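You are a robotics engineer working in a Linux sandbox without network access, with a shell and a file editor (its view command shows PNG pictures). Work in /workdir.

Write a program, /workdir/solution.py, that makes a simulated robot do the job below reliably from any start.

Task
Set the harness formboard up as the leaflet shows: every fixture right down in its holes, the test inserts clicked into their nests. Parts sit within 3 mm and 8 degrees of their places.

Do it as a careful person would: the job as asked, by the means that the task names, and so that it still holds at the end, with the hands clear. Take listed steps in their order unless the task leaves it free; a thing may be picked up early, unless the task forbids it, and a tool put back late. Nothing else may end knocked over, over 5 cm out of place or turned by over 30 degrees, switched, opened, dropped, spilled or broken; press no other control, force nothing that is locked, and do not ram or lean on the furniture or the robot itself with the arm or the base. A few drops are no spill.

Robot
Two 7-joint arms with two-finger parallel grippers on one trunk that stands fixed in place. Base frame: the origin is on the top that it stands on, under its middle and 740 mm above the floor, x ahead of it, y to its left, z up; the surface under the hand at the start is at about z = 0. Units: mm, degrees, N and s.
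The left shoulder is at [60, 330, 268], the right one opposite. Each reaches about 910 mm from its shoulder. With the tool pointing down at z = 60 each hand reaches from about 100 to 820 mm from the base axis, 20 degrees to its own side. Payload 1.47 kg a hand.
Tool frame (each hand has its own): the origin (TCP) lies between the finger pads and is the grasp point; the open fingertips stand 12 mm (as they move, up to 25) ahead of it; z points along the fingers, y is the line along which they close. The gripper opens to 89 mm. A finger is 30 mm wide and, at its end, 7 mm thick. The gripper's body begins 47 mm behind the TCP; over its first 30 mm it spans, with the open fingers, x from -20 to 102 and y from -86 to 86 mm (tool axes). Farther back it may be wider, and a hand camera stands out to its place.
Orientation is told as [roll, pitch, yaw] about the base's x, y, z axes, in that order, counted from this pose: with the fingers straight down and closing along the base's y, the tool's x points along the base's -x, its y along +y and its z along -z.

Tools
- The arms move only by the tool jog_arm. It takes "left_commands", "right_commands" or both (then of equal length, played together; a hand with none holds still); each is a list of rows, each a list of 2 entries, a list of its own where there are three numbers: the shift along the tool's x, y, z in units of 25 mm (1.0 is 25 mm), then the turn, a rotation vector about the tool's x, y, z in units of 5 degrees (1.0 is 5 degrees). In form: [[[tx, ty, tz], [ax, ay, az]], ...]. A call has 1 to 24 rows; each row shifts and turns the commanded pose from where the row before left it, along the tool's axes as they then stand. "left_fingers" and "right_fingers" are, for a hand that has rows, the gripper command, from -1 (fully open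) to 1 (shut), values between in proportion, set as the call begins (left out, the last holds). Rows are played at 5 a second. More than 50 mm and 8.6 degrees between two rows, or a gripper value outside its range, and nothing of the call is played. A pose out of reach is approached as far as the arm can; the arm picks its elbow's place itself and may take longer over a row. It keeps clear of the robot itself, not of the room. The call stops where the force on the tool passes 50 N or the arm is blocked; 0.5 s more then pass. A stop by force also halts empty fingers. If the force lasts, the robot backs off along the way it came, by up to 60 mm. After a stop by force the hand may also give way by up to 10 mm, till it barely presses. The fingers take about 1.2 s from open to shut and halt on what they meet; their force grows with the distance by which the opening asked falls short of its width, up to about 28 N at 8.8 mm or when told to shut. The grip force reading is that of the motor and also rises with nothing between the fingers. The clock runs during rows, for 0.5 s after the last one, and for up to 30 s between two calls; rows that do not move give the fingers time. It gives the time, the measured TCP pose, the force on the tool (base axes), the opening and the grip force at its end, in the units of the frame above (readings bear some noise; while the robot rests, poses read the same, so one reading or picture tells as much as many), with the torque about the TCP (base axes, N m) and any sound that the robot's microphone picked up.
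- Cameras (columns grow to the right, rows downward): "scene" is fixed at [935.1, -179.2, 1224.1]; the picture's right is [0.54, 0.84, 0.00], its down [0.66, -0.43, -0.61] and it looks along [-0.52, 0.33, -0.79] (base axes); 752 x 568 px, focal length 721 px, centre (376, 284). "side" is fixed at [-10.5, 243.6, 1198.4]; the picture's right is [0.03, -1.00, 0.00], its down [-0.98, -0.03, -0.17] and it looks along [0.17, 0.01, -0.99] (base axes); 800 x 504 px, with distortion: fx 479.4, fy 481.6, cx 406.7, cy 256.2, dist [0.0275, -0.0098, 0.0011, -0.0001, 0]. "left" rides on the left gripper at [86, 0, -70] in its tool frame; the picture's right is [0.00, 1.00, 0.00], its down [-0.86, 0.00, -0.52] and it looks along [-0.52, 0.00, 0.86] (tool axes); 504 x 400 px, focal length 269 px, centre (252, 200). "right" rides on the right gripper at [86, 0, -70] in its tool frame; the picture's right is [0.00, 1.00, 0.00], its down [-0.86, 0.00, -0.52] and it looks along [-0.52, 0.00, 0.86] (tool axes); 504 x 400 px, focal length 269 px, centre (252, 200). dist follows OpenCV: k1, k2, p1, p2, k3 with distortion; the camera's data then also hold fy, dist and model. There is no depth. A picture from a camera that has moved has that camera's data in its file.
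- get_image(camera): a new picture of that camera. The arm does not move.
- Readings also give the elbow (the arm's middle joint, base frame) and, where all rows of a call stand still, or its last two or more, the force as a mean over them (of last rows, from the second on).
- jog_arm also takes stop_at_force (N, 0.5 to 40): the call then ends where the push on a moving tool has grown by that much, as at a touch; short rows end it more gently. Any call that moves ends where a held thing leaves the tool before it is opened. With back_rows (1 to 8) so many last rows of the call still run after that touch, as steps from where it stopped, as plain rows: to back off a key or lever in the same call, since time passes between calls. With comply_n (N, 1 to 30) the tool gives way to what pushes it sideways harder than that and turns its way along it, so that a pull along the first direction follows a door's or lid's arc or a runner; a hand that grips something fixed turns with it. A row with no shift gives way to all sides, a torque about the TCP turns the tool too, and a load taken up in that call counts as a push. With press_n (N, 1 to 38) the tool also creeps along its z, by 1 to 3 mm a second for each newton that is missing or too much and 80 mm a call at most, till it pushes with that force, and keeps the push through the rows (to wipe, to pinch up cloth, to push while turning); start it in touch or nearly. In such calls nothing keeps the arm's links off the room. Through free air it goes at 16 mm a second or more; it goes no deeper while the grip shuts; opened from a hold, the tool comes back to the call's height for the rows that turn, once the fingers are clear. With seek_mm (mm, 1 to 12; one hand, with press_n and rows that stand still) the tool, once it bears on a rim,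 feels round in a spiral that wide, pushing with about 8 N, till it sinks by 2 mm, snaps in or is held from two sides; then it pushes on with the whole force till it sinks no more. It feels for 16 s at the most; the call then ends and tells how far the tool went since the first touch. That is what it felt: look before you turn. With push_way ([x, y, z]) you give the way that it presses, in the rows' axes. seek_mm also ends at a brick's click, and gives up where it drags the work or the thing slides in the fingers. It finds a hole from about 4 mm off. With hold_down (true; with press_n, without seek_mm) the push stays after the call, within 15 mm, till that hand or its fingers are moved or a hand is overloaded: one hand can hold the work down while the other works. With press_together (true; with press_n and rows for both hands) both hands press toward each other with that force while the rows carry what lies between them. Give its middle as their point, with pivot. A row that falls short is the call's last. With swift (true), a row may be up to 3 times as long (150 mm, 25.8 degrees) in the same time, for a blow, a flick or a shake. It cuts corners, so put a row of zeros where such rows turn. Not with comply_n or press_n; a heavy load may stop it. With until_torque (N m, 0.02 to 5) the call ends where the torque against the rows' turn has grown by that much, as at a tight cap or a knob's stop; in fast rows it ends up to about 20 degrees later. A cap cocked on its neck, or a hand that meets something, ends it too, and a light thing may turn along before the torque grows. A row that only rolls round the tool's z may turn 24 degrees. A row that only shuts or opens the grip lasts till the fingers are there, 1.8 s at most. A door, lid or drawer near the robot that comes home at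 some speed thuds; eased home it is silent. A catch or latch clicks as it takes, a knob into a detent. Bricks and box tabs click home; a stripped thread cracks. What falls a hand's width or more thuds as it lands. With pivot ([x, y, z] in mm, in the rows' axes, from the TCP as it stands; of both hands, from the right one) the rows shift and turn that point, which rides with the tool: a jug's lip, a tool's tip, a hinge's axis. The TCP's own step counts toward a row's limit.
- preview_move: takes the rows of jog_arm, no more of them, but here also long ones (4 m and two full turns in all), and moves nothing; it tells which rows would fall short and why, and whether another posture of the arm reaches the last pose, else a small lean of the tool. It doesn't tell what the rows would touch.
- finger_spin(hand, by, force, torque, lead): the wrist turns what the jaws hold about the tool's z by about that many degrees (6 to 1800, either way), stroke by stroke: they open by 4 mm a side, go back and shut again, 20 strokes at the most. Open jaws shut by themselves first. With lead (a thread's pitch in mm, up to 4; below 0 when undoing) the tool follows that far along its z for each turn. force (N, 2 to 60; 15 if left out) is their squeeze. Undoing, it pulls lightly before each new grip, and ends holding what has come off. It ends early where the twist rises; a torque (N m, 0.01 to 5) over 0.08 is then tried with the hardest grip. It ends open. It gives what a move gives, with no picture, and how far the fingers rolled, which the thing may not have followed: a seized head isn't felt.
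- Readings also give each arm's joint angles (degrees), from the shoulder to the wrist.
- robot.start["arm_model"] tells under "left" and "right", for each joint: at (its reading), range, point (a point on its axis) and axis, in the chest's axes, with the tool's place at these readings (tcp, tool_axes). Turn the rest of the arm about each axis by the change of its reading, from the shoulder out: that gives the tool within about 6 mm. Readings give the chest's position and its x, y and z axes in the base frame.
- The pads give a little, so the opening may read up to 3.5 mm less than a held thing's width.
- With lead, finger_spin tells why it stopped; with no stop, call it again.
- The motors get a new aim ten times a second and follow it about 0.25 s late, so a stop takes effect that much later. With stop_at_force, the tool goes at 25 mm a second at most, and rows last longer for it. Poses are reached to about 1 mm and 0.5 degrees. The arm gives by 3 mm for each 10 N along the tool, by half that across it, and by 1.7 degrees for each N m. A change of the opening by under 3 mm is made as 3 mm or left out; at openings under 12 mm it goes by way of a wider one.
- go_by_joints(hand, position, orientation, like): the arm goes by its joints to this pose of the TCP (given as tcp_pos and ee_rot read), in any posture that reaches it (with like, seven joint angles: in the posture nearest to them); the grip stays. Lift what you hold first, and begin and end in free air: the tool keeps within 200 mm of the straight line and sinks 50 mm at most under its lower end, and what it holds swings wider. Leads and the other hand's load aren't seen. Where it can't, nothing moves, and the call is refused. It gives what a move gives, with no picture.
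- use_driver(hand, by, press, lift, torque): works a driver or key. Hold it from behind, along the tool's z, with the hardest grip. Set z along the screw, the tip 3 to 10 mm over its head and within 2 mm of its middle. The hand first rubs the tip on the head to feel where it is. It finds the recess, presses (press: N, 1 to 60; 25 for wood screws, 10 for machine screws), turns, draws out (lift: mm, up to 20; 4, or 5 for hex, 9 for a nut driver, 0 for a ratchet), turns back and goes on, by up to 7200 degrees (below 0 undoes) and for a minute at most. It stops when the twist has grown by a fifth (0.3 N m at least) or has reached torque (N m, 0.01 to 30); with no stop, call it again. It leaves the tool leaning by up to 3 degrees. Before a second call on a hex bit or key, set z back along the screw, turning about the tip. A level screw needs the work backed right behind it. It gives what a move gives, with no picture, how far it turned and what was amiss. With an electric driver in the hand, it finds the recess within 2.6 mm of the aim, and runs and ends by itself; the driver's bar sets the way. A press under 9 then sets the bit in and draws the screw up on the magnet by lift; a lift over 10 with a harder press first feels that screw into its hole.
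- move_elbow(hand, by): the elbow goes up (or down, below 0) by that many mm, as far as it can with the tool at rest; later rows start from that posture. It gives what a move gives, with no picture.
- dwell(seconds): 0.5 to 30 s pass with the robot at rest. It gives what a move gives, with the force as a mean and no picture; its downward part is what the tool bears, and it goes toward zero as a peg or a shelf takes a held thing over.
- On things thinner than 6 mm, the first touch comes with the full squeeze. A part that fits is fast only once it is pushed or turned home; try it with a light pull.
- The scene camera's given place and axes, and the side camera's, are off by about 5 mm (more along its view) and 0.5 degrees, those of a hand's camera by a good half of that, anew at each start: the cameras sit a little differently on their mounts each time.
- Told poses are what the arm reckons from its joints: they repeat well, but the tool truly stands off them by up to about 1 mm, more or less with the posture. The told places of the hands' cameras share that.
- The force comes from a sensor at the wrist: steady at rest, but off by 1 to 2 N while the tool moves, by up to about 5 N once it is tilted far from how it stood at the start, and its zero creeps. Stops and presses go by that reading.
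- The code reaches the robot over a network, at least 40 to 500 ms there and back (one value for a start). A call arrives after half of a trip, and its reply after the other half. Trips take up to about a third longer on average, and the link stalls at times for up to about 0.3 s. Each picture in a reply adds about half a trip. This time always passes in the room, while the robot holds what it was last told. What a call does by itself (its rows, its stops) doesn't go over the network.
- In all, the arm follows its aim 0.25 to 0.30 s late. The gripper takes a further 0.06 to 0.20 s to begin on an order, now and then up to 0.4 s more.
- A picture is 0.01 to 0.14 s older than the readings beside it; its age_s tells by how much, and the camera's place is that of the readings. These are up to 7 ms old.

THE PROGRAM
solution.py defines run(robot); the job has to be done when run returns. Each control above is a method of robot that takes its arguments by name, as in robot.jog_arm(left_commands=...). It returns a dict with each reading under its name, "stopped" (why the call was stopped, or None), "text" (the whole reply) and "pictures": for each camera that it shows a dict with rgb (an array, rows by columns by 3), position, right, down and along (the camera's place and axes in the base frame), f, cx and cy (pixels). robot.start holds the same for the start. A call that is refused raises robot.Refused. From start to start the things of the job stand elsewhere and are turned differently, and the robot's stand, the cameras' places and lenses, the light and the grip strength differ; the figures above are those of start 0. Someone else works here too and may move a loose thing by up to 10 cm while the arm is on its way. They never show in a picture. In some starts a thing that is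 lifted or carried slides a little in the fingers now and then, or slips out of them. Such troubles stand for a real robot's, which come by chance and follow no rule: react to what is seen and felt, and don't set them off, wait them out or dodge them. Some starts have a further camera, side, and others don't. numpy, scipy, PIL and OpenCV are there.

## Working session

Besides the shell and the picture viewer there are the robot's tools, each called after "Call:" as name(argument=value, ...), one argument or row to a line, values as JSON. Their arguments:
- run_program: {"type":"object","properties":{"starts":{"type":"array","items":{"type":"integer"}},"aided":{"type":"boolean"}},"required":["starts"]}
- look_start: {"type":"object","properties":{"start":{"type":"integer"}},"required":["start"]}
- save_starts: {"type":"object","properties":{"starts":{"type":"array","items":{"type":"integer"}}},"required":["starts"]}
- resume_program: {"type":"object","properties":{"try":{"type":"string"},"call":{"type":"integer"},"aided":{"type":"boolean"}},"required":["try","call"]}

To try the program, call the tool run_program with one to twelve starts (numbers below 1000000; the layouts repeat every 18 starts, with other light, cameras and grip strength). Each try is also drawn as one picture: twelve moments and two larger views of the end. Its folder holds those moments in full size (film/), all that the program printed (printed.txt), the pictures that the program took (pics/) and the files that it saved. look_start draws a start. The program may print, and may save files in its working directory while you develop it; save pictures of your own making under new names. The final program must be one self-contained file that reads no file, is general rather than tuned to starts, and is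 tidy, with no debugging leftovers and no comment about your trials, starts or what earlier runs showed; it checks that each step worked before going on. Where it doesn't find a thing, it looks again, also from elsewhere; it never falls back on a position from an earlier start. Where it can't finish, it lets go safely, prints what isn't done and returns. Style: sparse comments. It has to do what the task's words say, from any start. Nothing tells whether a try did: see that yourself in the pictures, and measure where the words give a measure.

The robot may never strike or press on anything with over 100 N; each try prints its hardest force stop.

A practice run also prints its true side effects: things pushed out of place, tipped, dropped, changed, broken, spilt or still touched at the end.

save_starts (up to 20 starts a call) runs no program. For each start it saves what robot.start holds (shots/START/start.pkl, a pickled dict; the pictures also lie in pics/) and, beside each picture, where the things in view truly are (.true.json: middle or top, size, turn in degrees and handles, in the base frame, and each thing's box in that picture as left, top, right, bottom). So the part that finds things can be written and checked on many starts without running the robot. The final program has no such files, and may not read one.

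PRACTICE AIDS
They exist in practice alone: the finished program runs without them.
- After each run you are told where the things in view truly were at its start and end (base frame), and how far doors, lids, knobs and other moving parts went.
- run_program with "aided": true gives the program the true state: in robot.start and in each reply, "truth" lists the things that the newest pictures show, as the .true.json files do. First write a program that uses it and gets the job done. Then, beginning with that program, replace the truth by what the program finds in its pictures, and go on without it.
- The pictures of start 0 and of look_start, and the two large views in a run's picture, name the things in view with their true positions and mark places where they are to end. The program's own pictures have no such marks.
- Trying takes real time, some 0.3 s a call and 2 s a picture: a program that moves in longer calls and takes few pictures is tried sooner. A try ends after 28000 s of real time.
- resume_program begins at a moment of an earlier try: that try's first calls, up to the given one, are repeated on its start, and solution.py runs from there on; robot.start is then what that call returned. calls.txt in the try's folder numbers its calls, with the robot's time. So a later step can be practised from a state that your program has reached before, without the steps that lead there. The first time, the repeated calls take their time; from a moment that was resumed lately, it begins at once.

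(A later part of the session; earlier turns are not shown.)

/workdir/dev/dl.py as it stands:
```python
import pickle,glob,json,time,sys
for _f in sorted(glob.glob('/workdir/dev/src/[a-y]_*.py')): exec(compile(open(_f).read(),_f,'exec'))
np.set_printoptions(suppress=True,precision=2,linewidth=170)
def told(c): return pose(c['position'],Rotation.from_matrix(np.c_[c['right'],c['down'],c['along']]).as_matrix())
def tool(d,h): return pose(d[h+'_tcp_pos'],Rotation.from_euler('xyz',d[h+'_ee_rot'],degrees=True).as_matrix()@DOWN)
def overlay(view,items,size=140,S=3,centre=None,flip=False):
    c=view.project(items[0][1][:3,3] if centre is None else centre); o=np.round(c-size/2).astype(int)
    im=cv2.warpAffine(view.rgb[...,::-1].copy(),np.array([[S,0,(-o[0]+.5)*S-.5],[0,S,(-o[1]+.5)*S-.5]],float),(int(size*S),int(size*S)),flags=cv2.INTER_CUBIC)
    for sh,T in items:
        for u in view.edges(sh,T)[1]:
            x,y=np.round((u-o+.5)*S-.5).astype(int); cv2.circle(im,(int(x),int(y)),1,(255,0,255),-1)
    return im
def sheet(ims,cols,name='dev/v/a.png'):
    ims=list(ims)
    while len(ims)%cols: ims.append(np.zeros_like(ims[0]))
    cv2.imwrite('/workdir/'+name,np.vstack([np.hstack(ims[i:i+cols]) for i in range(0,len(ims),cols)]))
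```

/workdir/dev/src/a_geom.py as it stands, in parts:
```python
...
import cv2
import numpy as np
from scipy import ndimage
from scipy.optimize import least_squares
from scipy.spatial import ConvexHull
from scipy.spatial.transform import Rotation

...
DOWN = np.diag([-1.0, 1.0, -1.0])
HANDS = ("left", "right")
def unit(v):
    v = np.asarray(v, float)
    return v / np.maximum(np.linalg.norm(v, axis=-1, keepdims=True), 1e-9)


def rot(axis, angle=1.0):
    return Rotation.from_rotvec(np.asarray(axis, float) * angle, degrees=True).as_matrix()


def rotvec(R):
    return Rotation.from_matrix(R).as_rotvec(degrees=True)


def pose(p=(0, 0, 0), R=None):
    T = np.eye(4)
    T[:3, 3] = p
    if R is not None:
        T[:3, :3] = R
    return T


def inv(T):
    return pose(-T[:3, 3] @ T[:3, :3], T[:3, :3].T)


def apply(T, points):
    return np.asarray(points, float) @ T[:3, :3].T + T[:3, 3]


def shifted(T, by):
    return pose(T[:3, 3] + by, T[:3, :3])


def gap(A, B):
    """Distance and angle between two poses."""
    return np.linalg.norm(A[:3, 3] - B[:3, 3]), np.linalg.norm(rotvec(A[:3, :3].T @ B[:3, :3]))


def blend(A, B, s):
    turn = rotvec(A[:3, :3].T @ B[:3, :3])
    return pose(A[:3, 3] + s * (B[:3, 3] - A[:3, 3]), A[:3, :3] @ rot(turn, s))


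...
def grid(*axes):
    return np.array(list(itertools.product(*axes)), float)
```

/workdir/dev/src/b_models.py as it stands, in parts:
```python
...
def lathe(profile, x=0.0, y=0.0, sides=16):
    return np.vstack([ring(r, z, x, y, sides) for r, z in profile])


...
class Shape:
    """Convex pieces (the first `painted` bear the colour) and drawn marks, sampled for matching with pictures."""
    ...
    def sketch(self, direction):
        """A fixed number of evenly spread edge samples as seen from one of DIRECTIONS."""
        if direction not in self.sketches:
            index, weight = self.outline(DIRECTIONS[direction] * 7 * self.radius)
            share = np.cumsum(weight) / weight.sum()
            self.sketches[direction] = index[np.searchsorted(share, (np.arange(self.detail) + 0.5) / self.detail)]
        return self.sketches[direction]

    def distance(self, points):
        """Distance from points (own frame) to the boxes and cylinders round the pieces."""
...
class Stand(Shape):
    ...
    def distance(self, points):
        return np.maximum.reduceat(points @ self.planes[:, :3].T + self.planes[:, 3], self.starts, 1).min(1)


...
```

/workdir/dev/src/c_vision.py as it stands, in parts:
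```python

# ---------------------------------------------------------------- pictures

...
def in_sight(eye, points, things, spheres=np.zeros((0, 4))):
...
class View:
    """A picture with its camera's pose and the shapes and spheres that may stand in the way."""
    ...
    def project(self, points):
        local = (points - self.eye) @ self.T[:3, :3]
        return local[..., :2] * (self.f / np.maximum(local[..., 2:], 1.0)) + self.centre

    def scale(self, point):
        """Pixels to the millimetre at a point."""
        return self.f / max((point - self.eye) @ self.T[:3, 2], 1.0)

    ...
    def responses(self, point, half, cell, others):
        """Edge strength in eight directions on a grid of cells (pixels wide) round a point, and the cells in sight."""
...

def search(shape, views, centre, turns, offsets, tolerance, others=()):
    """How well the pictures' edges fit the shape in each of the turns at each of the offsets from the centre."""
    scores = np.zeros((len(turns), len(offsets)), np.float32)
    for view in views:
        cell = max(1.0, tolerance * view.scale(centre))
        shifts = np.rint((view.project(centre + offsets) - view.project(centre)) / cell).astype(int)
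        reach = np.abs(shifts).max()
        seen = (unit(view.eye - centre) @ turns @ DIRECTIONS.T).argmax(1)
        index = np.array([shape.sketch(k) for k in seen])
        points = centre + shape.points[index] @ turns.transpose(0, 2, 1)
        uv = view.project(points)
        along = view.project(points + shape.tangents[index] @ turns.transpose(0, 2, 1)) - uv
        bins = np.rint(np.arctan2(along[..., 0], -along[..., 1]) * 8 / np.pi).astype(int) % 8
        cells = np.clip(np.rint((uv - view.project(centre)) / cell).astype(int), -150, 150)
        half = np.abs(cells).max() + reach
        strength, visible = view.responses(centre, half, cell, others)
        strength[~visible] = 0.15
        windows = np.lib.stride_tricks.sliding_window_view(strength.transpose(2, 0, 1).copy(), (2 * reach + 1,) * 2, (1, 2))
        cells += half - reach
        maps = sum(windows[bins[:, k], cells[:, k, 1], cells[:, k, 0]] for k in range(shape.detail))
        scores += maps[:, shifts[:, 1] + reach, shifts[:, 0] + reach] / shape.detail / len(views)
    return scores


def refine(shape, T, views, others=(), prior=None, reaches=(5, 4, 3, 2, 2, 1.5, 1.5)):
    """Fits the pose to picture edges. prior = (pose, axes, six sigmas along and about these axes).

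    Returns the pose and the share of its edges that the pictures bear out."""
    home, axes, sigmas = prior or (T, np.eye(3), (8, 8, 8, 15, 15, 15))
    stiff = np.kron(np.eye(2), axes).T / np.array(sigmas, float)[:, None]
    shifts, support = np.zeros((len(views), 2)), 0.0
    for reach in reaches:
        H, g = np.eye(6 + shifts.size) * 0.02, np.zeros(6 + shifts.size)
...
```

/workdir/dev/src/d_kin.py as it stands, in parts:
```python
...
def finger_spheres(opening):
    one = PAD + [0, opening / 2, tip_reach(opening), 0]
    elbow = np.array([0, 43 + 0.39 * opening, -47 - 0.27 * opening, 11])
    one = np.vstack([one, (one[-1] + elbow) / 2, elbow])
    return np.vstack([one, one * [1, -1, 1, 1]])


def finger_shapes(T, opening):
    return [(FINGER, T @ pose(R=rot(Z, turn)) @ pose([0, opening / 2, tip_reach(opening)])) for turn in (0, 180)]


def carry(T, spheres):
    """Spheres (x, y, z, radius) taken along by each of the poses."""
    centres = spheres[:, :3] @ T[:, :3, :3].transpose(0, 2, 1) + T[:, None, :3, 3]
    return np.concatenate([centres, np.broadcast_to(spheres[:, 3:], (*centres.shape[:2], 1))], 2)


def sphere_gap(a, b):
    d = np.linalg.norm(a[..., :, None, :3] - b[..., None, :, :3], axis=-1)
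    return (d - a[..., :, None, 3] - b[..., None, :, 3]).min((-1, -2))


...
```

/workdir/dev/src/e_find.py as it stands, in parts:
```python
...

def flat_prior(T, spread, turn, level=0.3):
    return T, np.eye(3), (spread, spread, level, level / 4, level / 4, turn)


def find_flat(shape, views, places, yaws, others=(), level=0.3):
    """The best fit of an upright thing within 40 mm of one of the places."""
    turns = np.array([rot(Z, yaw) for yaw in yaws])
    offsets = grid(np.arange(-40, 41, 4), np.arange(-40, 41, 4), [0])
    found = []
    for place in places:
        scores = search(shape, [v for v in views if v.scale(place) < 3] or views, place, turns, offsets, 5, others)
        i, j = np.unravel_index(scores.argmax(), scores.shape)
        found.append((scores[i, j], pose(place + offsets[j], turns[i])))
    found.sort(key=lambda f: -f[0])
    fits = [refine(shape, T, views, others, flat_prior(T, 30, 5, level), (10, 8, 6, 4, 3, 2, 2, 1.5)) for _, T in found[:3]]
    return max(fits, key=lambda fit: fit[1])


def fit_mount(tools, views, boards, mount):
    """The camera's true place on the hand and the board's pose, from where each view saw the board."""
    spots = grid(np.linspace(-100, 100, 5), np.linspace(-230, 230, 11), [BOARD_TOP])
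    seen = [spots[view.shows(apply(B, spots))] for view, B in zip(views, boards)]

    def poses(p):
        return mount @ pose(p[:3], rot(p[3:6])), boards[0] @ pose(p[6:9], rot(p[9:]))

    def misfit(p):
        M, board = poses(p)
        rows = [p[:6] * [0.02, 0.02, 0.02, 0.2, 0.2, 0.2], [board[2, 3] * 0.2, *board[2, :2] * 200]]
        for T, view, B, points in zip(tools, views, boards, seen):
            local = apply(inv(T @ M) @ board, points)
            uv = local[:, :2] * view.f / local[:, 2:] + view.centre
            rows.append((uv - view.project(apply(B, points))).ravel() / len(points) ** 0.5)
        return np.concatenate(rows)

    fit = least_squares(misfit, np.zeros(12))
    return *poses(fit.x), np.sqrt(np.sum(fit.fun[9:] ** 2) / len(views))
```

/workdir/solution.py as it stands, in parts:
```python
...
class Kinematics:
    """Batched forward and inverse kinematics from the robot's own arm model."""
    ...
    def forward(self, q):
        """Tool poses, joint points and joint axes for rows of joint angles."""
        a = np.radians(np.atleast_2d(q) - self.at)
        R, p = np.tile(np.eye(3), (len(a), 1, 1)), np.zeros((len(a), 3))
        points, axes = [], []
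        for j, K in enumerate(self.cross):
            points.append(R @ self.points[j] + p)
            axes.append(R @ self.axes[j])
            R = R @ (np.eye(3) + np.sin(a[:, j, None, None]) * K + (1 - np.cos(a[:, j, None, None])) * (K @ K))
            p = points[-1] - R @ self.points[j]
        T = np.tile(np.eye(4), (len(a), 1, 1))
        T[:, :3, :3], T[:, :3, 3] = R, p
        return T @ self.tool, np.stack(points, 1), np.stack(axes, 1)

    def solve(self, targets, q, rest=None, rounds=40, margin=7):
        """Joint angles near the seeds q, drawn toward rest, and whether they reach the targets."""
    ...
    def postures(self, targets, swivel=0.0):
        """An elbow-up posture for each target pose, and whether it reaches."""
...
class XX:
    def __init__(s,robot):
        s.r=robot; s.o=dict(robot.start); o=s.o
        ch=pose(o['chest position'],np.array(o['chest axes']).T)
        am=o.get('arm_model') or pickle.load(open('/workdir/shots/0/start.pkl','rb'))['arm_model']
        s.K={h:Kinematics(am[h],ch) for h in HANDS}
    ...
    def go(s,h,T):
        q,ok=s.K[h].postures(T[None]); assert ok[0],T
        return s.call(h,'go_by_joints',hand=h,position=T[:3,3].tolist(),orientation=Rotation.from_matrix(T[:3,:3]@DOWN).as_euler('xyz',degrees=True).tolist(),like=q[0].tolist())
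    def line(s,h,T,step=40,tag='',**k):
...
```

View /workdir/dev/v/a.png

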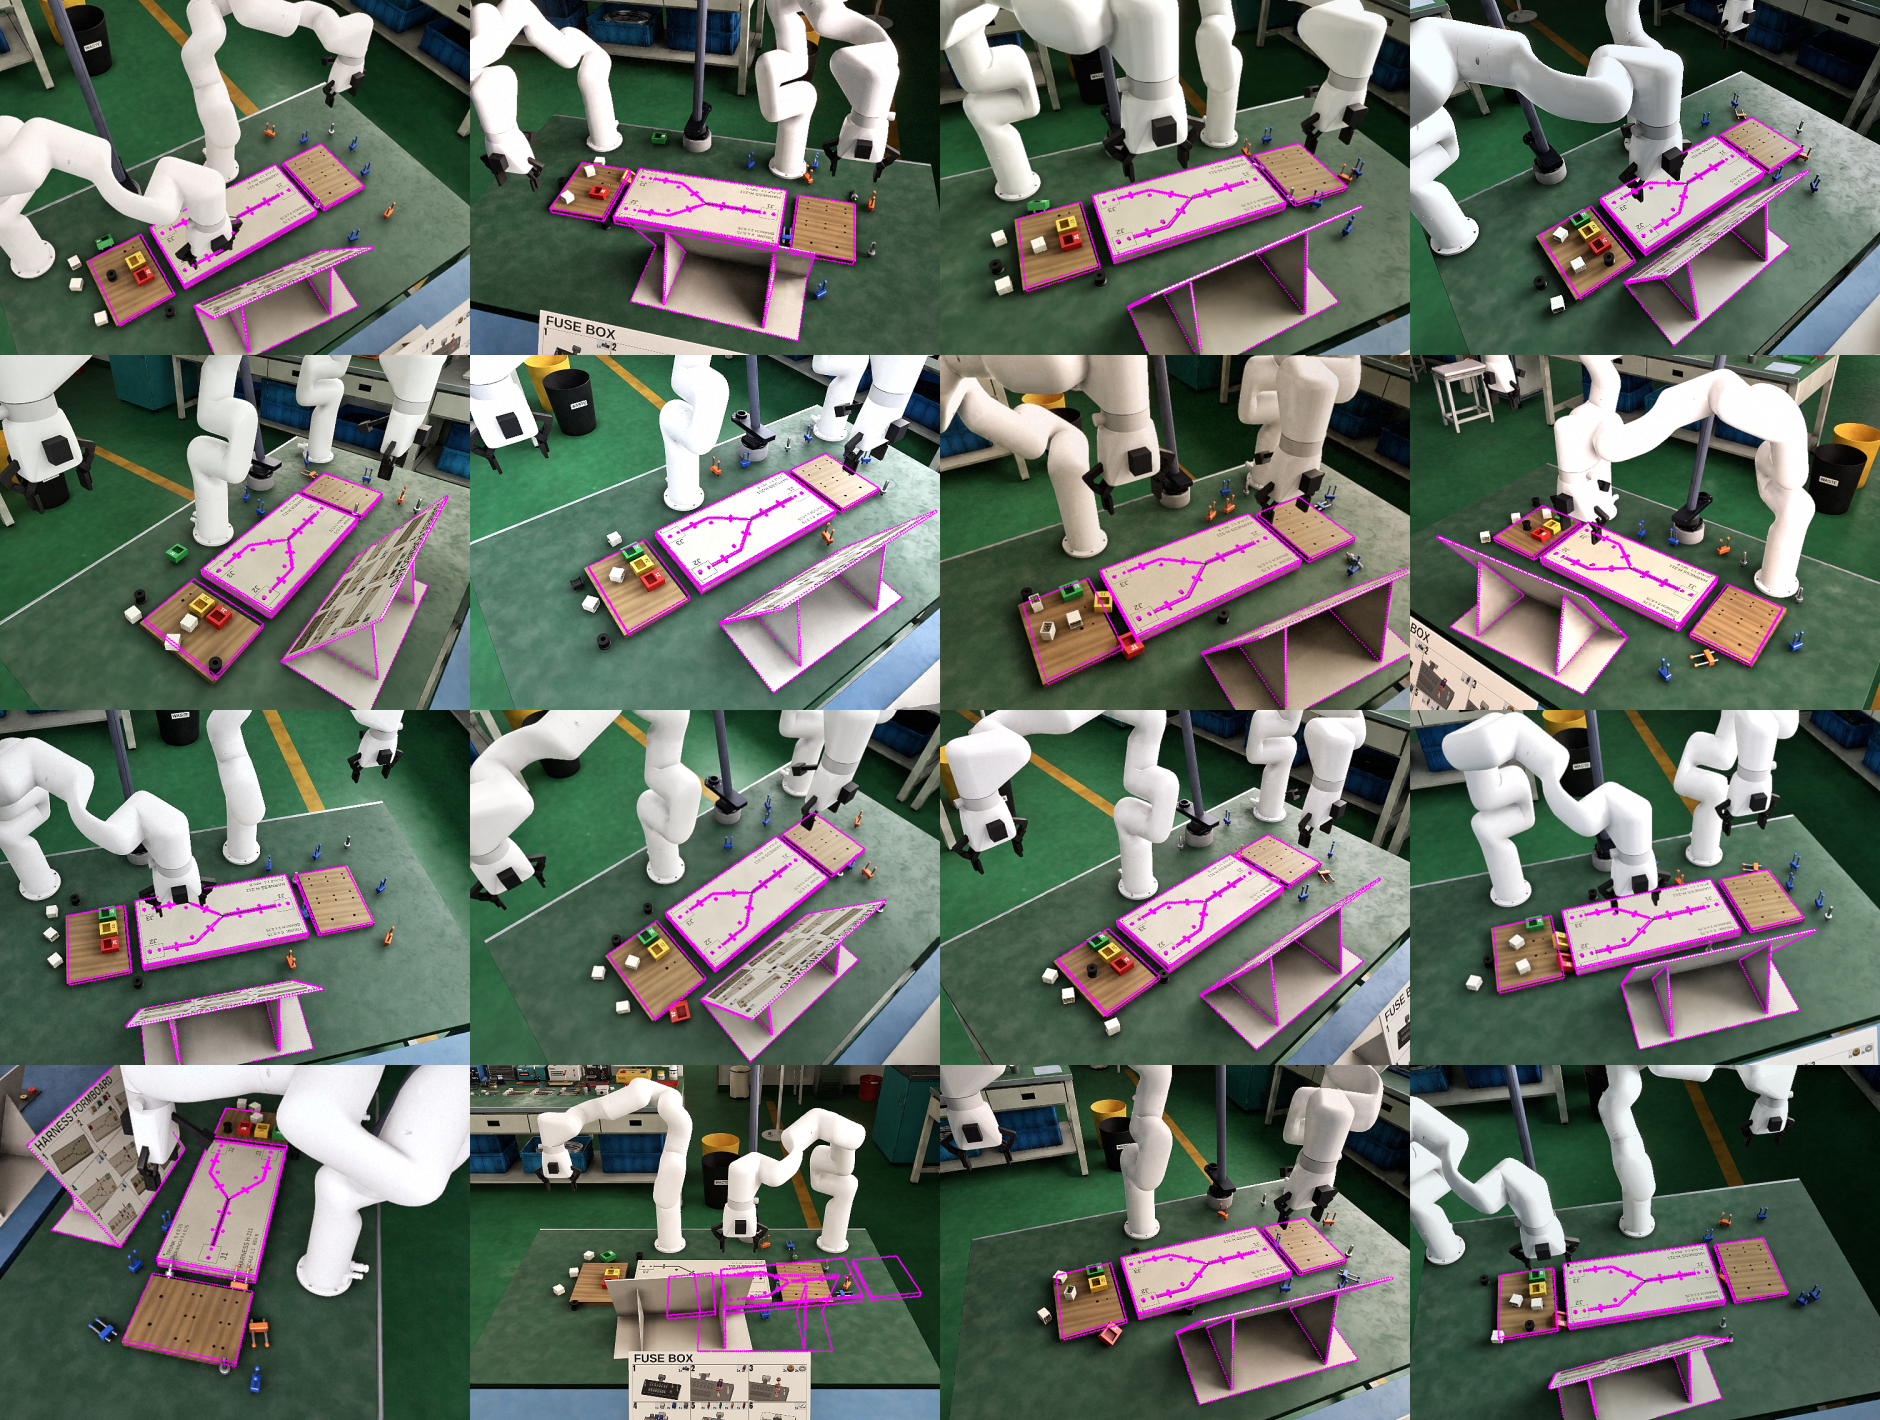

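```bash
cd /workdir; python3 - <<'E'
p='dev/src/c_vision.py'; s=open(p).read()
a=s.index("def search("); b=s.index("def refine(")
s=s[:a]+'''def search(shape, views, poses, offsets, tolerance, others=()):
    """How well the pictures' edges fit the shape in each of the poses, shifted by each of the offsets."""
    turns, places = poses[:, :3, :3], poses[:, :3, 3]
    centre = places.mean(0)
    scores = np.zeros((len(poses), len(offsets)), np.float32)
    for view in views:
        cell = max(1.0, tolerance * view.scale(centre))
        shifts = np.rint((view.project(centre + offsets) - view.project(centre)) / cell).astype(int)
        reach = np.abs(shifts).max()
        seen = ((view.eye - places)[:, None] @ turns)[:, 0] @ DIRECTIONS.T
        index = np.array([shape.sketch(k) for k in seen.argmax(1)])
        points = places[:, None] + shape.points[index] @ turns.transpose(0, 2, 1)
        uv = view.project(points)
        along = view.project(points + shape.tangents[index] @ turns.transpose(0, 2, 1)) - uv
        bins = np.rint(np.arctan2(along[..., 0], -along[..., 1]) * 8 / np.pi).astype(int) % 8
        cells = np.rint(np.clip((uv - view.project(centre)) / cell, -110, 110)).astype(int)
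        half = np.abs(cells).max() + reach
        strength, visible = view.responses(centre, half, cell, others)
        strength[~visible] = 0.15
        windows = sliding_window_view(strength.transpose(2, 0, 1).copy(), (2 * reach + 1,) * 2, (1, 2))
        cells += half - reach
        maps = sum(windows[bins[:, k], cells[:, k, 1], cells[:, k, 0]] for k in range(shape.detail))
        scores += maps[:, shifts[:, 1] + reach, shifts[:, 0] + reach] / shape.detail / len(views)
    return scores


'''+s[b:]
open(p,'w').write(s)
p='dev/src/a_geom.py'; s=open(p).read()
s=s.replace("import numpy as np\n","import numpy as np\nfrom numpy.lib.stride_tricks import sliding_window_view\n")
s=s.replace("from scipy.spatial import ConvexHull\n","from scipy.sparse.csgraph import dijkstra\nfrom scipy.spatial import ConvexHull\n")
s+='''

def all_poses(places, turns):
    return np.array([pose(p, R) for p in places for R in turns])


def moved(poses, by):
    poses = poses.copy()
    poses[..., :3, 3] += by
    return poses
'''
s=s.replace('''def shifted(T, by):
    return pose(T[:3, 3] + by, T[:3, :3])
''','''def shifted(T, by):
    T = T.copy()
    T[..., :3, 3] += by
    return T
''').replace('''

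def moved(poses, by):
    poses = poses.copy()
    poses[..., :3, 3] += by
    return poses
''','')
open(p,'w').write(s)
p='dev/src/e_find.py'; s=open(p).read()
a=s.index("def find_flat("); b=s.index("def fit_mount(")
s=s[:a]+'''def find_flat(shape, views, centre, span, yaws, others=()):
    """The best fit of an upright thing within the span (x, y) of the centre."""
    places = centre + grid(*[np.arange(-s, s + 1, 20) for s in span], [0])
    poses = all_poses(places, [rot(Z, yaw) for yaw in yaws])
    offsets = grid((-7, 0, 7), (-7, 0, 7), [0])
    scores = search(shape, views, poses, offsets, 8, others)
    fits = []
    for k in np.argsort(-scores.max(1))[:3]:
        T = shifted(poses[k], offsets[scores[k].argmax()])
        fits.append(refine(shape, T, views, others, flat_prior(T, 20, 4), (8, 6, 5, 4, 3, 2, 2, 1.5)))
    return max(fits, key=lambda fit: fit[1])


'''+s[b:]
s=s.replace("def flat_prior(T, spread, turn, level=0.3):","def flat_prior(T, spread, turn, level=0.1):")
open(p,'w').write(s)
E
cat > dev/src/g_arm.py <<'E'


# ---------------------------------------------------------------- moving the arms

FAR = 60.0
SELF_MARGIN = 20.0


class Trouble(Exception):
    """A step did not go as planned."""


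def clearance(spheres, things, floor=-np.inf):
    """The least distance, up to FAR, from each row of spheres to the floor and the things."""
    flat = spheres.reshape(-1, 4)
    best = np.minimum(flat[:, 2] - floor - flat[:, 3], FAR)
    for shape, T in things:
        world = apply(T, shape.vertices)
        outside = np.maximum(world.min(0) - flat[:, :3], flat[:, :3] - world.max(0)).max(1) - flat[:, 3]
        limit = np.repeat(best.reshape(len(spheres), -1).min(1), spheres.shape[1])
        near = np.flatnonzero(outside < limit)
        if len(near):
            best[near] = np.minimum(best[near], shape.distance(apply(inv(T), flat[near, :3])) - flat[near, 3])
    return best.reshape(len(spheres), -1).min(1)


class Arm:
    """One arm with its gripper and camera. `load` is the held part and its pose in the tool's frame."""

    def __init__(self, cell, hand):
        self.cell, self.hand, self.load = cell, hand, None
        start = cell.robot.start
        self.kin = Kinematics(start["arm_model"][hand], pose(start["chest position"], np.array(start["chest axes"]).T))
        self.column = (COLUMN, pose(self.kin.shoulder * [1, 1, 0]))
        self.mount = inv(self.T) @ camera_pose(start["pictures"][hand])
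        self.aim, self.board = self.T, None

    def read(self, name):
        return np.array(self.cell.readings[f"{self.hand}_{name}"], float)

    @property
    def T(self):
        return pose(self.read("tcp_pos"), Rotation.from_euler("xyz", self.read("ee_rot"), degrees=True).as_matrix() @ DOWN)

    @property
    def q(self):
        return self.read("joint angles")

    @property
    def opening(self):
        return float(self.read("width"))

    @property
    def other(self):
        return next(arm for arm in self.cell.arms if arm is not self)

    @property
    def parking(self):
        return np.array([140 * self.kin.side * self.kin.sense, -5, 0, 105, 0, 70, 0])

    def hand_spheres(self, opening=None):
        spheres = [PALM, finger_spheres(self.opening if opening is None else opening)]
        if self.load:
            part, T = self.load
            spheres.append(np.c_[apply(T, part.shape.points[::12]), np.ones(len(part.shape.points[::12]))])
        return np.vstack(spheres)

    def margins(self, q, hand, things, floor=0.0, other=None):
        """Clearance to the room and to the robot itself for rows of joint angles."""
        T, links = self.kin.spheres(q)
        front = np.concatenate([links[:, WRIST], carry(T, hand)], 1)
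        whole = np.concatenate([links[:, 2:WRIST.start], front], 1)
        T2, links2 = self.other.kin.spheres(self.other.parking if other is None else other)
        coarse = whole[:, whole[0, :, 3] > 10]
        own = [clearance(whole, [(MAST, pose()), self.other.column]), clearance(front, [self.column]),
               sphere_gap(front[:, front[0, :, 3] > 10], links[:, UPPER_ARM]),
               sphere_gap(coarse, np.concatenate([links2, carry(T2, PALM)], 1))]
        return clearance(whole, things, floor), np.min(own, 0)

    def effort(self, q):
        """How awkward the postures are: near joint limits, swivelled or stretched."""
        slack = np.minimum(q - self.kin.low, self.kin.high - q)
        return (np.clip(1 - slack / 22, 0, 1) ** 2).sum(1) + (q[:, 2] / 50) ** 2 + np.clip(1 - q[:, 3] / 45, 0, 1)

    def route(self, goal, things):
        """A chain of postures from here to the goal whose straight joins are all clear."""
        hand, ends = self.hand_spheres(), np.array([self.q, goal])
        tools = self.kin.forward(ends)[0]
        floor = min(self.cell.headroom, (carry(tools, hand) @ [0, 0, 1, -1]).min() - 8)
        room, own = self.margins(ends, hand, things, other=self.other.q)
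        room, own = min(20, room.min() - 2), min(SELF_MARGIN + 12, own.min() - 2)

        def clear(q):
            a, b = self.margins(q, hand, things, floor - room, self.other.q)
            return (a > room) & (b > own)

        def joined(a, b):
            return clear(np.linspace(a, b, int(np.abs(a - b).max() / 3) + 3)[1:-1]).all()

        if joined(*ends):
            return ends
        nodes = [ends]
        for height in (40, 100, 200):
            q, ok = self.kin.solve(shifted(tools, Z * height), ends)
            nodes.append(q[ok])
        chance = np.random.default_rng(0)
        q = ends[0] + chance.random((90, 1)) * (ends[1] - ends[0])
        q[:, 1:6] += chance.random((90, 1)) * ([-15, 0, 100, 0, 70] - q[:, 1:6])
        nodes.append(np.clip(q + chance.normal(0, 1, q.shape) * [15, 12, 0, 15, 0, 12, 25], self.kin.low + 9, self.kin.high - 9))
        nodes = np.vstack(nodes)
        nodes = nodes[clear(nodes) | (np.arange(len(nodes)) < 2)]
        cost = np.linalg.norm((nodes[:, None] - nodes) * [1, 1, 1, 1, 0.5, 0.5, 0.3], axis=2) + 30
        checked = set()
        for _ in range(150):
            length, before = dijkstra(cost, indices=1, return_predecessors=True)
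            if np.isinf(length[0]):
                break
            chain = [0]
            while chain[-1] != 1:
                chain.append(before[chain[-1]])
            for i, j in zip(chain, chain[1:]):
                if (i, j) not in checked and not joined(nodes[i], nodes[j]):
                    cost[i, j] = cost[j, i] = 0
                    break
                checked.add((i, j))
            else:
                return nodes[chain]
        raise Trouble("no clear way for the arm")

    def legs(self, a, b):
        """The move from a to b, cut so that the tool goes nearly straight in each piece."""
        path = self.kin.forward(np.linspace(a, b, 9))[0][:, :3, 3]
        bulge = np.linalg.norm(path - np.linspace(path[0], path[-1], 9), axis=1).max()
        if bulge < 90 and path[:, 2].min() > min(path[0, 2], path[-1, 2]) - 25 and np.abs(a - b).max() < 150:
            return [b]
        return self.legs(a, (a + b) / 2) + self.legs((a + b) / 2, b)

    def travel(self, goal, T=None):
        """Goes by the joints to a posture; T is its tool pose where that matters exactly."""
        if np.abs(goal - self.q).max() < 0.5:
            return
        chain = self.route(goal, self.cell.things())
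        stops = [q for a, b in zip(chain, chain[1:]) for q in self.legs(a, b)]
        for q in stops:
            target = T if T is not None and q is stops[-1] else self.kin.forward(q)[0][0]
            angles = Rotation.from_matrix(target[:3, :3] @ DOWN).as_euler("xyz", degrees=True)
            reply = self.cell.call("go_by_joints", hand=self.hand, position=target[:3, 3].tolist(),
                                   orientation=angles.tolist(), like=q.tolist())
            self.aim = target
            if reply.get("stopped") or gap(self.T, target)[0] > 8:
                self.aim = self.T
                raise Trouble(f"the {self.hand} arm was stopped on its way: {reply.get('stopped')}")

    def park(self):
        if np.abs(self.q - self.parking)[:6].max() > 12:
            self.travel(np.r_[self.parking[:6], self.q[6]])

    def rows(self, rows, **options):
        rows = [[(row[:3, 3] / 25).tolist(), (rotvec(row[:3, :3]) / 5).tolist()] for row in rows]
        return self.cell.call("jog_arm", **{f"{self.hand}_commands": rows}, **options)

    def jog(self, T, step=20.0, **options):
        """Goes straight to a pose; tells whether it got there."""
        length, angle = gap(self.aim, T)
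        n = int(np.clip(np.ceil(max(length / step, angle / 5)), 1, 24))
        way = [blend(self.aim, T, i / n) for i in range(n + 1)]
        reply = self.rows([inv(a) @ b for a, b in zip(way, way[1:])], **options)
        arrived = not reply.get("stopped") and gap(self.T, T)[0] < 3.5
        self.aim = T if arrived else self.T
        return arrived

    def settle(self, T):
        """Goes to a pose and works off the sideways error of the joints."""
        arrived = self.jog(T, 8, stop_at_force=6)
        for _ in range(3):
            error = (T[:3, 3] - self.T[:3, 3]) * [1, 1, 0]
            if not arrived or np.linalg.norm(error) < 0.45:
                break
            arrived = self.jog(shifted(self.aim, 0.8 * error))
        return arrived

    def press(self, force, rows=5, **options):
        """Pushes straight down."""
        reply = self.rows([pose()] * rows, press_n=force, push_way=(-self.T[2, :3]).tolist(), **options)
        self.aim = self.T
        return reply

    def open(self, opening):
        if abs(opening - self.opening) > 2 or self.load:
            self.rows([pose()], **{f"{self.hand}_fingers": float(np.clip(1 - 2 * opening / FULL_OPENING, -1, 1))})

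    def look(self):
        self.cell.call("dwell", seconds=0.5)
        picture = self.cell.robot.get_image(camera=self.hand)["pictures"][self.hand]
        blockers = finger_shapes(self.T, self.opening) + self.cell.frame()
        spheres = np.vstack([self.kin.spheres(self.q)[1][0, :WRIST.start], self.other.spheres()])
        return View(picture, self.T @ self.mount, blockers, spheres)

    def spheres(self):
        T, links = self.kin.spheres(self.q)
        return np.vstack([links[0], carry(T, PALM)[0], carry(T, finger_spheres(self.opening))[0]])

    def viewpoints(self, target, distance, slant, earlier=(), ignore=None):
        """Postures, best first, that show the target from about that distance and slant, and from a new side."""
        choice = grid(range(0, 360, 15), (-25, -10, 5, 18, 31), (1, 1.25, 1.55))
        tools = np.array([pose(R=rot(Z, yaw) @ rot(Y, pitch) @ DOWN) for yaw, pitch, _ in choice])
        cameras = tools @ self.mount
        tools[:, :3, 3] = target - cameras[:, :3, 2] * choice[:, 2:] * distance - cameras[:, :3, 3]
        q, ok = self.kin.postures(tools)
        if not ok.any():
            return []
        q, choice, cameras = q[ok], choice[ok], tools[ok] @ self.mount
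        room, own = self.margins(q, self.hand_spheres(), self.cell.things(), self.cell.headroom - 40)
        cost = (np.abs(np.degrees(np.arccos(-cameras[:, 2, 2])) - slant) / 25 + 3 * (choice[:, 2] - 1) + self.effort(q)
                + np.abs(q - self.q).max(1) / 400 + np.clip(1 - room / 50, 0, 1) + np.clip(1 - own / 50, 0, 1))
        for view in earlier:
            cost += 3 * np.exp(-(np.linalg.norm(cameras[:, :3, 2] - unit(target - view.eye), axis=1) / 0.75) ** 2)
        spots = target + grid((-14, 14), (-14, 14), (-4, 12))
        things, found = self.cell.frame() + self.cell.things(ignore), []
        for k in np.argsort(cost)[:120]:
            if room[k] > 20 and own[k] > SELF_MARGIN + 12:
                found.append((cost[k] + 4 * (1 - in_sight(cameras[k, :3, 3], spots, things).mean()), k))
            if len(found) > 25:
                break
        return [(cost, q[k]) for cost, k in sorted(found)]


def camera_pose(picture):
    axes = np.c_[picture["right"], picture["down"], picture["along"]]
    return pose(picture["position"], Rotation.from_matrix(axes).as_matrix())
E
cat > dev/src/h_cell.py <<'E'


# ---------------------------------------------------------------- the work cell

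class Cell:
    """The robot with what it knows of the bench."""

    def __init__(self, robot):
        self.robot, self.readings, self.heard = robot, dict(robot.start), []
        self.arms = [Arm(self, hand) for hand in HANDS]
        self.board, self.leaflet, self.racks, self.parts = None, None, [], []
        self.headroom = 310.0

    def call(self, name, **arguments):
        try:
            reply = getattr(self.robot, name)(**arguments)
        except self.robot.Refused as refusal:
            raise Trouble(f"{name} was refused: {refusal}") from None
        self.readings.update(reply)
        self.heard.append(str(reply.get("heard", "")))
        return reply

    def frame(self):
        """The tall things that hide parts of the bench."""
        leaflet = [] if self.leaflet is None else [(LEAFLET, self.leaflet)]
        return [(MAST, pose()), *(arm.column for arm in self.arms), *leaflet]

    def furniture(self):
        if self.board is None:
            return []
        return [(BOARD, self.board), *((RACK, T) for T in self.racks), (LEAFLET, self.leaflet)]

    def things(self, but=None):
        held = [arm.load[0] for arm in self.arms if arm.load]
        return self.furniture() + [(p.shape, p.T) for p in self.parts if p is not but and p not in held]

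    def scene(self):
        picture = self.robot.get_image(camera="scene")["pictures"]["scene"]
        return View(picture, camera_pose(picture), self.frame(), np.vstack([arm.spheres() for arm in self.arms]), 5)

    def look_at(self, target, distance, slant, earlier=(), ignore=None, arms=None):
        """A picture of the target by whichever hand sees it best."""
        options = []
        for arm in arms or self.arms:
            idle = np.abs(arm.q - arm.parking)[:6].max() < 12
            options += [(cost + 1.2 * idle, q, arm) for cost, q in arm.viewpoints(target, distance, slant, earlier, ignore)[:3]]
        for _, q, arm in sorted(options, key=lambda option: option[0]):
            try:
                arm.other.park()
                arm.travel(q)
                return arm.look()
            except Trouble as trouble:
                print("another viewpoint:", trouble)
        return None

    def find_furniture(self):
        for arm in self.arms:
            arm.jog(shifted(arm.T, Z * max(0, 380 - arm.T[2, 3])), 30)
        for arm in sorted(self.arms, key=lambda arm: -arm.kin.side * arm.T[1, 3]):
            arm.park()
        views = [self.scene()]
        for attempt in range(3):
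            for arm in self.arms:
                target = np.array([380 - 40 * attempt, arm.kin.side * (200 - 80 * attempt), 0])
                views += filter(None, [self.look_at(target, 560, 10, views[1:], arms=[arm])])
            for view in views:
                view.slack = 5
            board, fit = find_flat(BOARD, views, np.array([300, 0, 0]), (120, 440), range(-8, 9, 2))
            leaflet, _ = find_flat(LEAFLET, views, board[:3, 3] + [300, 0, 0], (120, 240), range(-20, 21, 2))
            board, fit = refine(BOARD, board, views, [(LEAFLET, leaflet)], flat_prior(board, 10, 2))
            print("furniture", board[:3, 3], fit, leaflet[:3, 3], _)
            if fit > 0.5 and _ > 0.45:
                self.board, self.leaflet, self.headroom = board, leaflet, 105.0
                self.racks = [board @ pose([0, y, 0]) for y in (-360, 360)]
                return views
        raise Trouble("the board and its leaflet were not found")

    def calibrate(self, arm):
        """Finds how the hand's camera truly sits, from pictures of the board's print."""
        views, tools, boards = [], [], []
        nearest = np.clip(arm.kin.shoulder[1] - self.board[1, 3], -330, 330) * 0.3
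        for shot in range(10):
            target = apply(self.board, [0, nearest + (-50, 50, 0)[shot % 3], BOARD_TOP])
            view = self.look_at(target, (250, 210)[shot % 2], (30, 40, 20)[shot % 3], views, arms=[arm])
            if view is None:
                continue
            view.slack = 0.01
            T = find_flat(BOARD, [view], self.board[:3, 3], (20, 20), rotvec(self.board[:3, :3])[2] + np.arange(-1, 2))[0]
            T, fit = refine(BOARD, T, [view], reaches=(6, 4, 3, 2, 2, 1.5, 1.5, 1.2))
            print("  calib", arm.hand, T[:3, 3].round(1), rotvec(T[:3, :3]).round(2), round(fit, 2))
            if fit > 0.55:
                views.append(view), tools.append(arm.T), boards.append(T)
            if len(views) >= 6:
                mount, board, error = fit_mount(tools, views, boards, arm.mount)
                print("  mount", (inv(arm.mount) @ mount)[:3, 3].round(2), board[:3, 3].round(2), rotvec(board[:3, :3]).round(2), error)
                if error < 1.5:
                    arm.mount, arm.board = mount, board
                    for view, T in zip(views, tools):
                        view.T, view.slack = T @ mount, 0.5
                    return views
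        raise Trouble(f"the {arm.hand} camera could not be calibrated")
E
cat > dev/x1.py <<'E'
import pickle,time
def dump(v,**k):
    return dict(rgb=v.rgb,T=v.T,f=v.f,centre=v.centre,slack=v.slack,spheres=v.spheres,blockers=[(NAMES[s],T) for s,T in v.blockers],**k)
NAMES={MAST:'MAST',COLUMN:'COLUMN',LEAFLET:'LEAFLET',FINGER:'FINGER'}
class Blob:
    def __init__(s,t):
        s.shape=Shape([lathe([(26,-t['centre'][2]),(26,t['foot_top_z'][1]-t['centre'][2])])],spacing=20); s.T=pose(t['centre'])
def run(robot):
    t0=time.time(); np.set_printoptions(suppress=True,precision=2,linewidth=150)
    truth={}
    gi=robot.get_image
    class R:
        def __getattr__(s,n): return getattr(robot,n)
        def get_image(s,**k):
            o=gi(**k)
            for t in o.get('truth',[]): truth[(t['name'],*np.round(np.array(t['centre'][:2])/20))]=t
            return o
    c=Cell(R()); out={}
    out['over']=[dump(v) for v in c.find_furniture()]
    first=dict(truth)
    out['calib']=[dump(v) for arm in c.arms[::-1] for v in c.calibrate(arm)]
    c.board=blend(c.arms[0].board,c.arms[1].board,.5)
    out['survey']=[]
    for x,y in ((450,450),(110,450),(110,150),(450,150),(450,-150),(110,-150),(110,-420),(450,-420)):
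        v=c.look_at(np.array([x,c.board[1,3]+y,10]),350,10)
        if v: out['survey'].append(dump(v))
        else: print('no view',x,y)
    ts=sorted([t for t in truth.values() if 'leaflet' not in t['name']],key=lambda t:t['centre'][1]); c.parts=[Blob(t) for t in ts]
    out['close']=[]
    for t,p in zip(ts,c.parts):
        vs=[]
        for k in range(2):
            v=c.look_at(np.array(t['centre'])+np.random.normal(0,2,3),220,42,vs,p)
            if v: vs.append(v)
            else: print('no view',t['name'],t['centre'])
        out['close'].append((t,[dump(v) for v in vs]))
    out.update(board=c.board,leaflet=c.leaflet,truth=list(truth.values()),mounts=[a.mount for a in c.arms],boards=[a.board for a in c.arms])
    pickle.dump(out,open('data.pkl','wb')); print(len(ts),'parts; real',time.time()-t0)
E
cat dev/src/[a-y]_*.py dev/x1.py > solution.py; python3 -c "import solution"
```

```text
(no output)
```

Call:
run_program(
  starts=[13],
  aided=true,
)

```text
start 13: the program crashed; ended at 4 s after 2 calls; force stops 0; side effects: none; picture: runs/011_start13/film.png
truly, at the start (base frame, mm): orange routing fork middle [91.0, 53.0, 32.0], turned -150.0 degrees; orange routing fork middle [351.0, 316.0, 32.0], turned 55.0 degrees; blue routing fork middle [381.0, 66.0, 32.0], turned -113.0 degrees; blue routing fork middle [389.0, 303.0, 8.0], turned -86.0 degrees; blue routing fork middle [77.0, 155.0, 8.0], turned 5.0 degrees; blue routing fork middle [508.0, 11.0, 32.0], turned -166.0 degrees; corner post middle [154.0, 161.0, 9.0], turned 103.0 degrees; corner sleeve middle [163.0, -442.0, 13.0], turned 66.0 degrees; corner post middle [245.0, 264.0, 29.0], turned 120.0 degrees; corner sleeve middle [455.0, -627.0, 13.0], turned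 -165.0 degrees; red connector nest middle [350.0, -525.0, 20.0], turned -90.0 degrees; green connector nest middle [176.0, -561.0, 16.0], turned -49.0 degrees; yellow connector nest middle [295.0, -525.0, 20.0], turned -90.0 degrees; test insert middle [368.0, -704.0, 11.0], turned 44.0 degrees; test insert middle [153.0, -641.0, 11.0], turned -27.0 degrees; test insert middle [264.0, -674.0, 11.0], turned 99.0 degrees
truly, at the end (base frame, mm): orange routing fork middle [91.0, 53.0, 32.0], turned -150.0 degrees; orange routing fork middle [351.0, 316.0, 32.0], turned 55.0 degrees; blue routing fork middle [381.0, 66.0, 32.0], turned -113.0 degrees; blue routing fork middle [389.0, 303.0, 8.0], turned -86.0 degrees; blue routing fork middle [77.0, 155.0, 8.0], turned 5.0 degrees; blue routing fork middle [508.0, 11.0, 32.0], turned -166.0 degrees; corner post middle [154.0, 161.0, 9.0], turned 103.0 degrees; corner sleeve middle [163.0, -442.0, 13.0], turned 66.0 degrees; corner post middle [245.0, 264.0, 29.0], turned 120.0 degrees; corner sleeve middle [455.0, -627.0, 13.0], turned -165.0 degrees; red connector nest middle [350.0, -525.0, 20.0], turned -90.0 degrees; green connector nest middle [176.0, -561.0, 16.0], turned -49.0 degrees; yellow connector nest middle [295.0, -525.0, 20.0], turned -90.0 degrees; test insert middle [368.0, -704.0, 11.0], turned 44.0 degrees; test insert middle [153.0, -641.0, 11.0], turned -27.0 degrees; test insert middle [264.0, -674.0, 11.0], turned 99.0 degrees
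Traceback (most recent call last):
  File "solution.py", line 929, in run
    out['over']=[dump(v) for v in c.find_furniture()]
                                  ~~~~~~~~~~~~~~~~^^
  File "solution.py", line 869, in find_furniture
    arm.park()
    ~~~~~~~~^^
  File "solution.py", line 735, in park
    self.travel(np.r_[self.parking[:6], self.q[6]])
    ~~~~~~~~~~~^^^^^^^^^^^^^^^^^^^^^^^^^^^^^^^^^^^^
  File "solution.py", line 721, in travel
    chain = self.route(goal, self.cell.things())
  File "solution.py", line 707, in route
    raise Trouble("no clear way for the arm")
<run_path>.Trouble: no clear way for the arm
```

```bash
cd /workdir; python3 - <<'E'
p='dev/src/g_arm.py'; s=open(p).read()
s=s.replace("return clearance(whole, things, floor), np.min(own, 0)","return np.minimum(clearance(whole, things, 0), clearance(front, [], floor)), np.min(own, 0)")
open(p,'w').write(s)
E
cat > dev/fake.py <<'E'
# kinematic stand-in for the robot: no pictures, no contacts
class Fake:
    class Refused(Exception): pass
    def __init__(s,n):
        s.start=pickle.load(open(f'/workdir/shots/{n}/start.pkl','rb')); s.o={k:v for k,v in s.start.items() if k!='pictures'}
        ch=pose(s.o['chest position'],np.array(s.o['chest axes']).T); s.K={h:Kinematics(s.o['arm_model'][h],ch) for h in HANDS}; s.n=0
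    def put(s,h,T,like):
        q,ok=s.K[h].solve(T[None],np.array([like],float),margin=1)
        if not ok[0]: print('fake: unreachable',h,T[:3,3])
        T=s.K[h].forward(q)[0][0]; s.n+=1
        s.o.update({h+'_joint angles':q[0].tolist(),h+'_tcp_pos':T[:3,3].tolist(),h+'_ee_rot':Rotation.from_matrix(T[:3,:3]@DOWN).as_euler('xyz',degrees=True).tolist(),'stopped':None})
        return dict(s.o)
    def go_by_joints(s,hand,position,orientation,like): return s.put(hand,pose(position,Rotation.from_euler('xyz',orientation,degrees=True).as_matrix()@DOWN),like)
    def jog_arm(s,**k):
        h='left' if 'left_commands' in k else 'right'; T=tool(s.o,h)
        if h+'_fingers' in k: s.o[h+'_width']=(1-k[h+'_fingers'])*44.4
        for t,a in k[h+'_commands']: T=T@pose(np.array(t)*25,rot(np.array(a)*5))
        return s.put(h,T,s.o[h+'_joint angles'])
    def dwell(s,seconds): return dict(s.o)
    def get_image(s,camera): return {'pictures':s.start['pictures']}
E
cat > /tmp/t.py <<'E'
exec(open('/workdir/dev/dl.py').read()); exec(open('/workdir/dev/fake.py').read())
for n in range(18):
    r=Fake(n); c=Cell(r); t=time.time()
    try:
        for arm in c.arms: arm.jog(shifted(arm.T, Z * max(0, 380 - arm.T[2, 3])), 30)
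        for arm in sorted(c.arms, key=lambda arm: -arm.kin.side * arm.T[1, 3]): arm.park()
        a=r.n; P=c.arms[0].T[:3,3]
        vs=[c.look_at(np.array([380,arm.kin.side*200,0.]),560,10,arms=[arm]) for arm in c.arms]
        print(n,a,r.n,P,[v.eye for v in vs],round(time.time()-t,1))
    except Trouble as e: print(n,e,r.start['left_tcp_pos'],r.start['right_tcp_pos'])
E
python3 /tmp/t.py
```

```text
0 7 19 [-319.45  647.98  351.34] [array([444.25,  90.28, 545.38]), array([ 289.71, -110.17,  545.32])] 0.4
1 6 18 [-319.36  648.37  351.63] [array([489.97, 136.19, 545.38]), array([ 290.42, -109.73,  545.37])] 0.4
2 8 20 [-319.65  648.3   351.4 ] [array([503.44, 167.47, 545.26]), array([ 289.53, -109.94,  545.26])] 0.5
3 7 19 [-319.83  648.11  351.34] [array([379.31,  72.66, 545.33]), array([ 290.73, -109.76,  545.42])] 0.5
4 7 19 [-319.7   648.27  351.68] [array([290.11, 110.88, 545.51]), array([380.43, -72.9 , 545.39])] 0.5
5 7 19 [-319.22  648.56  351.46] [array([289.31, 110.22, 545.27]), array([380.19, -72.4 , 545.27])] 0.5
6 9 21 [-319.64  648.23  351.44] [array([289.61, 110.37, 545.34]), array([ 289.97, -109.29,  545.22])] 0.5
7 7 19 [-319.71  648.37  351.62] [array([290.52, 109.85, 545.4 ]), array([380.03, -73.47, 545.52])] 0.5
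8 7 19 [-319.26  648.19  351.66] [array([379.3 ,  72.59, 545.31]), array([ 290.37, -109.72,  545.36])] 0.4
9 7 19 [-319.64  648.09  351.52] [array([290.48, 109.43, 545.33]), array([379.33, -72.9 , 545.39])] 0.5
10 7 19 [-319.32  648.48  351.56] [array([289.95, 110.25, 545.38]), array([413.55, -77.  , 545.29])] 0.4
11 9 21 [-319.53  648.22  351.68] [array([291.34, 110.48, 545.64]), array([ 290.66, -111.57,  545.71])] 0.5
12 9 21 [-319.42  648.12  351.25] [array([288.88, 110.14, 545.18]), array([ 290.05, -108.9 ,  545.17])] 0.4
13 7 19 [-319.31  648.44  351.47] [array([290.14, 109.46, 545.28]), array([379.19, -72.9 , 545.39])] 0.4
14 7 19 [-319.96  648.09  351.53] [array([290.15, 109.1 , 545.22]), array([379.9 , -72.46, 545.28])] 0.5
15 7 19 [-319.56  648.13  351.36] [array([380.16,  72.75, 545.35]), array([ 290.04, -110.26,  545.39])] 0.5
16 10 22 [-319.46  648.06  351.48] [array([289.34, 111.2 , 545.43]), array([ 290.91, -109.63,  545.43])] 0.5
17 9 21 [-319.39  648.31  351.38] [array([289.34, 109.29, 545.12]), array([ 289.02, -109.16,  545.04])] 0.4
```

```bash
cd /workdir; cat dev/src/[a-y]_*.py dev/x1.py > solution.py
```

```text
(no output)
```

Call:
run_program(
  starts=[13],
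  aided=true,
)

```text
start 13: the program crashed; ended at 113 s after 54 calls; force stops 0; side effects: none; picture: runs/012_start13/film.png
truly, at the start (base frame, mm): orange routing fork middle [91.0, 53.0, 32.0], turned -150.0 degrees; orange routing fork middle [351.0, 316.0, 32.0], turned 55.0 degrees; blue routing fork middle [381.0, 66.0, 32.0], turned -113.0 degrees; blue routing fork middle [389.0, 303.0, 8.0], turned -86.0 degrees; blue routing fork middle [77.0, 155.0, 8.0], turned 5.0 degrees; blue routing fork middle [508.0, 11.0, 32.0], turned -166.0 degrees; corner post middle [154.0, 161.0, 9.0], turned 103.0 degrees; corner sleeve middle [163.0, -442.0, 13.0], turned 66.0 degrees; corner post middle [245.0, 264.0, 29.0], turned 120.0 degrees; corner sleeve middle [455.0, -627.0, 13.0], turned -165.0 degrees; red connector nest middle [350.0, -525.0, 20.0], turned -90.0 degrees; green connector nest middle [176.0, -561.0, 16.0], turned -49.0 degrees; yellow connector nest middle [295.0, -525.0, 20.0], turned -90.0 degrees; test insert middle [368.0, -704.0, 11.0], turned 44.0 degrees; test insert middle [153.0, -641.0, 11.0], turned -27.0 degrees; test insert middle [264.0, -674.0, 11.0], turned 99.0 degrees
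truly, at the end (base frame, mm): orange routing fork middle [91.0, 53.0, 32.0], turned -150.0 degrees; orange routing fork middle [351.0, 316.0, 32.0], turned 55.0 degrees; blue routing fork middle [381.0, 66.0, 32.0], turned -113.0 degrees; blue routing fork middle [389.0, 303.0, 8.0], turned -86.0 degrees; blue routing fork middle [77.0, 155.0, 8.0], turned 5.0 degrees; blue routing fork middle [508.0, 11.0, 32.0], turned -166.0 degrees; corner post middle [154.0, 161.0, 9.0], turned 103.0 degrees; corner sleeve middle [163.0, -442.0, 13.0], turned 66.0 degrees; corner post middle [245.0, 264.0, 29.0], turned 120.0 degrees; corner sleeve middle [455.0, -627.0, 13.0], turned -165.0 degrees; red connector nest middle [350.0, -525.0, 20.0], turned -90.0 degrees; green connector nest middle [176.0, -561.0, 16.0], turned -49.0 degrees; yellow connector nest middle [295.0, -525.0, 20.0], turned -90.0 degrees; test insert middle [368.0, -704.0, 11.0], turned 44.0 degrees; test insert middle [153.0, -641.0, 11.0], turned -27.0 degrees; test insert middle [264.0, -674.0, 11.0], turned 99.0 degrees
furniture [ 320.13 -201.96    0.35] 0.8879940827703466 [ 572.45 -259.07    0.16] 0.7236276102024611
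  calib right [ 323.6 -197.7   -0.1] [-0.08  0.16  0.09] 0.94
  calib right [ 323.5 -201.3    0.2] [-0.3  -0.26  0.04] 0.92
  calib right [ 326.1 -201.3    0.4] [-0.05 -0.06 -0.01] 0.93
  calib right [ 326.1 -198.1    0.7] [0.19 0.06 0.11] 0.83
  calib right [ 322.3 -199.3    0.4] [-0.21  0.12  0.04] 0.83
  calib right [ 319.1 -194.5   -2.6] [ 0.05  0.73 -0.23] 0.7
  mount [ 4.87  2.39 -4.35] [ 325.1  -199.16    2.99] [-0.08 -0.04 -0.8 ] 1.6719547246321007
  calib right [ 327.  -194.3    0.6] [0.19 0.   0.03] 0.73
  mount [ 3.34  1.95 -4.09] [ 324.76 -198.44    2.22] [-0.07 -0.01 -0.35] 2.1347426873953976
  calib right [ 321.6 -202.9    1.4] [ 0.55 -0.56  1.78] 0.54
  mount [ 3.34  1.95 -4.09] [ 324.76 -198.44    2.22] [-0.07 -0.01 -0.35] 2.1347426873953976
  calib right [ 325.1 -202.3    0.2] [-0.22 -0.24  0.08] 0.85
  mount [ 3.56  1.89 -4.03] [ 324.73 -198.5     2.19] [-0.07 -0.   -0.4 ] 2.009433529115379
  calib right [ 324.3 -197.6    0.3] [0.04 0.25 0.21] 0.89
  mount [ 2.29  1.13 -2.94] [ 324.41 -198.67    1.01] [-0.03  0.01 -0.01] 2.079277252200317
Traceback (most recent call last):
  File "solution.py", line 931, in run
    out['calib']=[dump(v) for arm in c.arms[::-1] for v in c.calibrate(arm)]
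                                                           ~~~~~~~~~~~^^^^^
  File "solution.py", line 910, in calibrate
    raise Trouble(f"the {arm.hand} camera could not be calibrated")
<run_path>.Trouble: the right camera could not be calibrated
```

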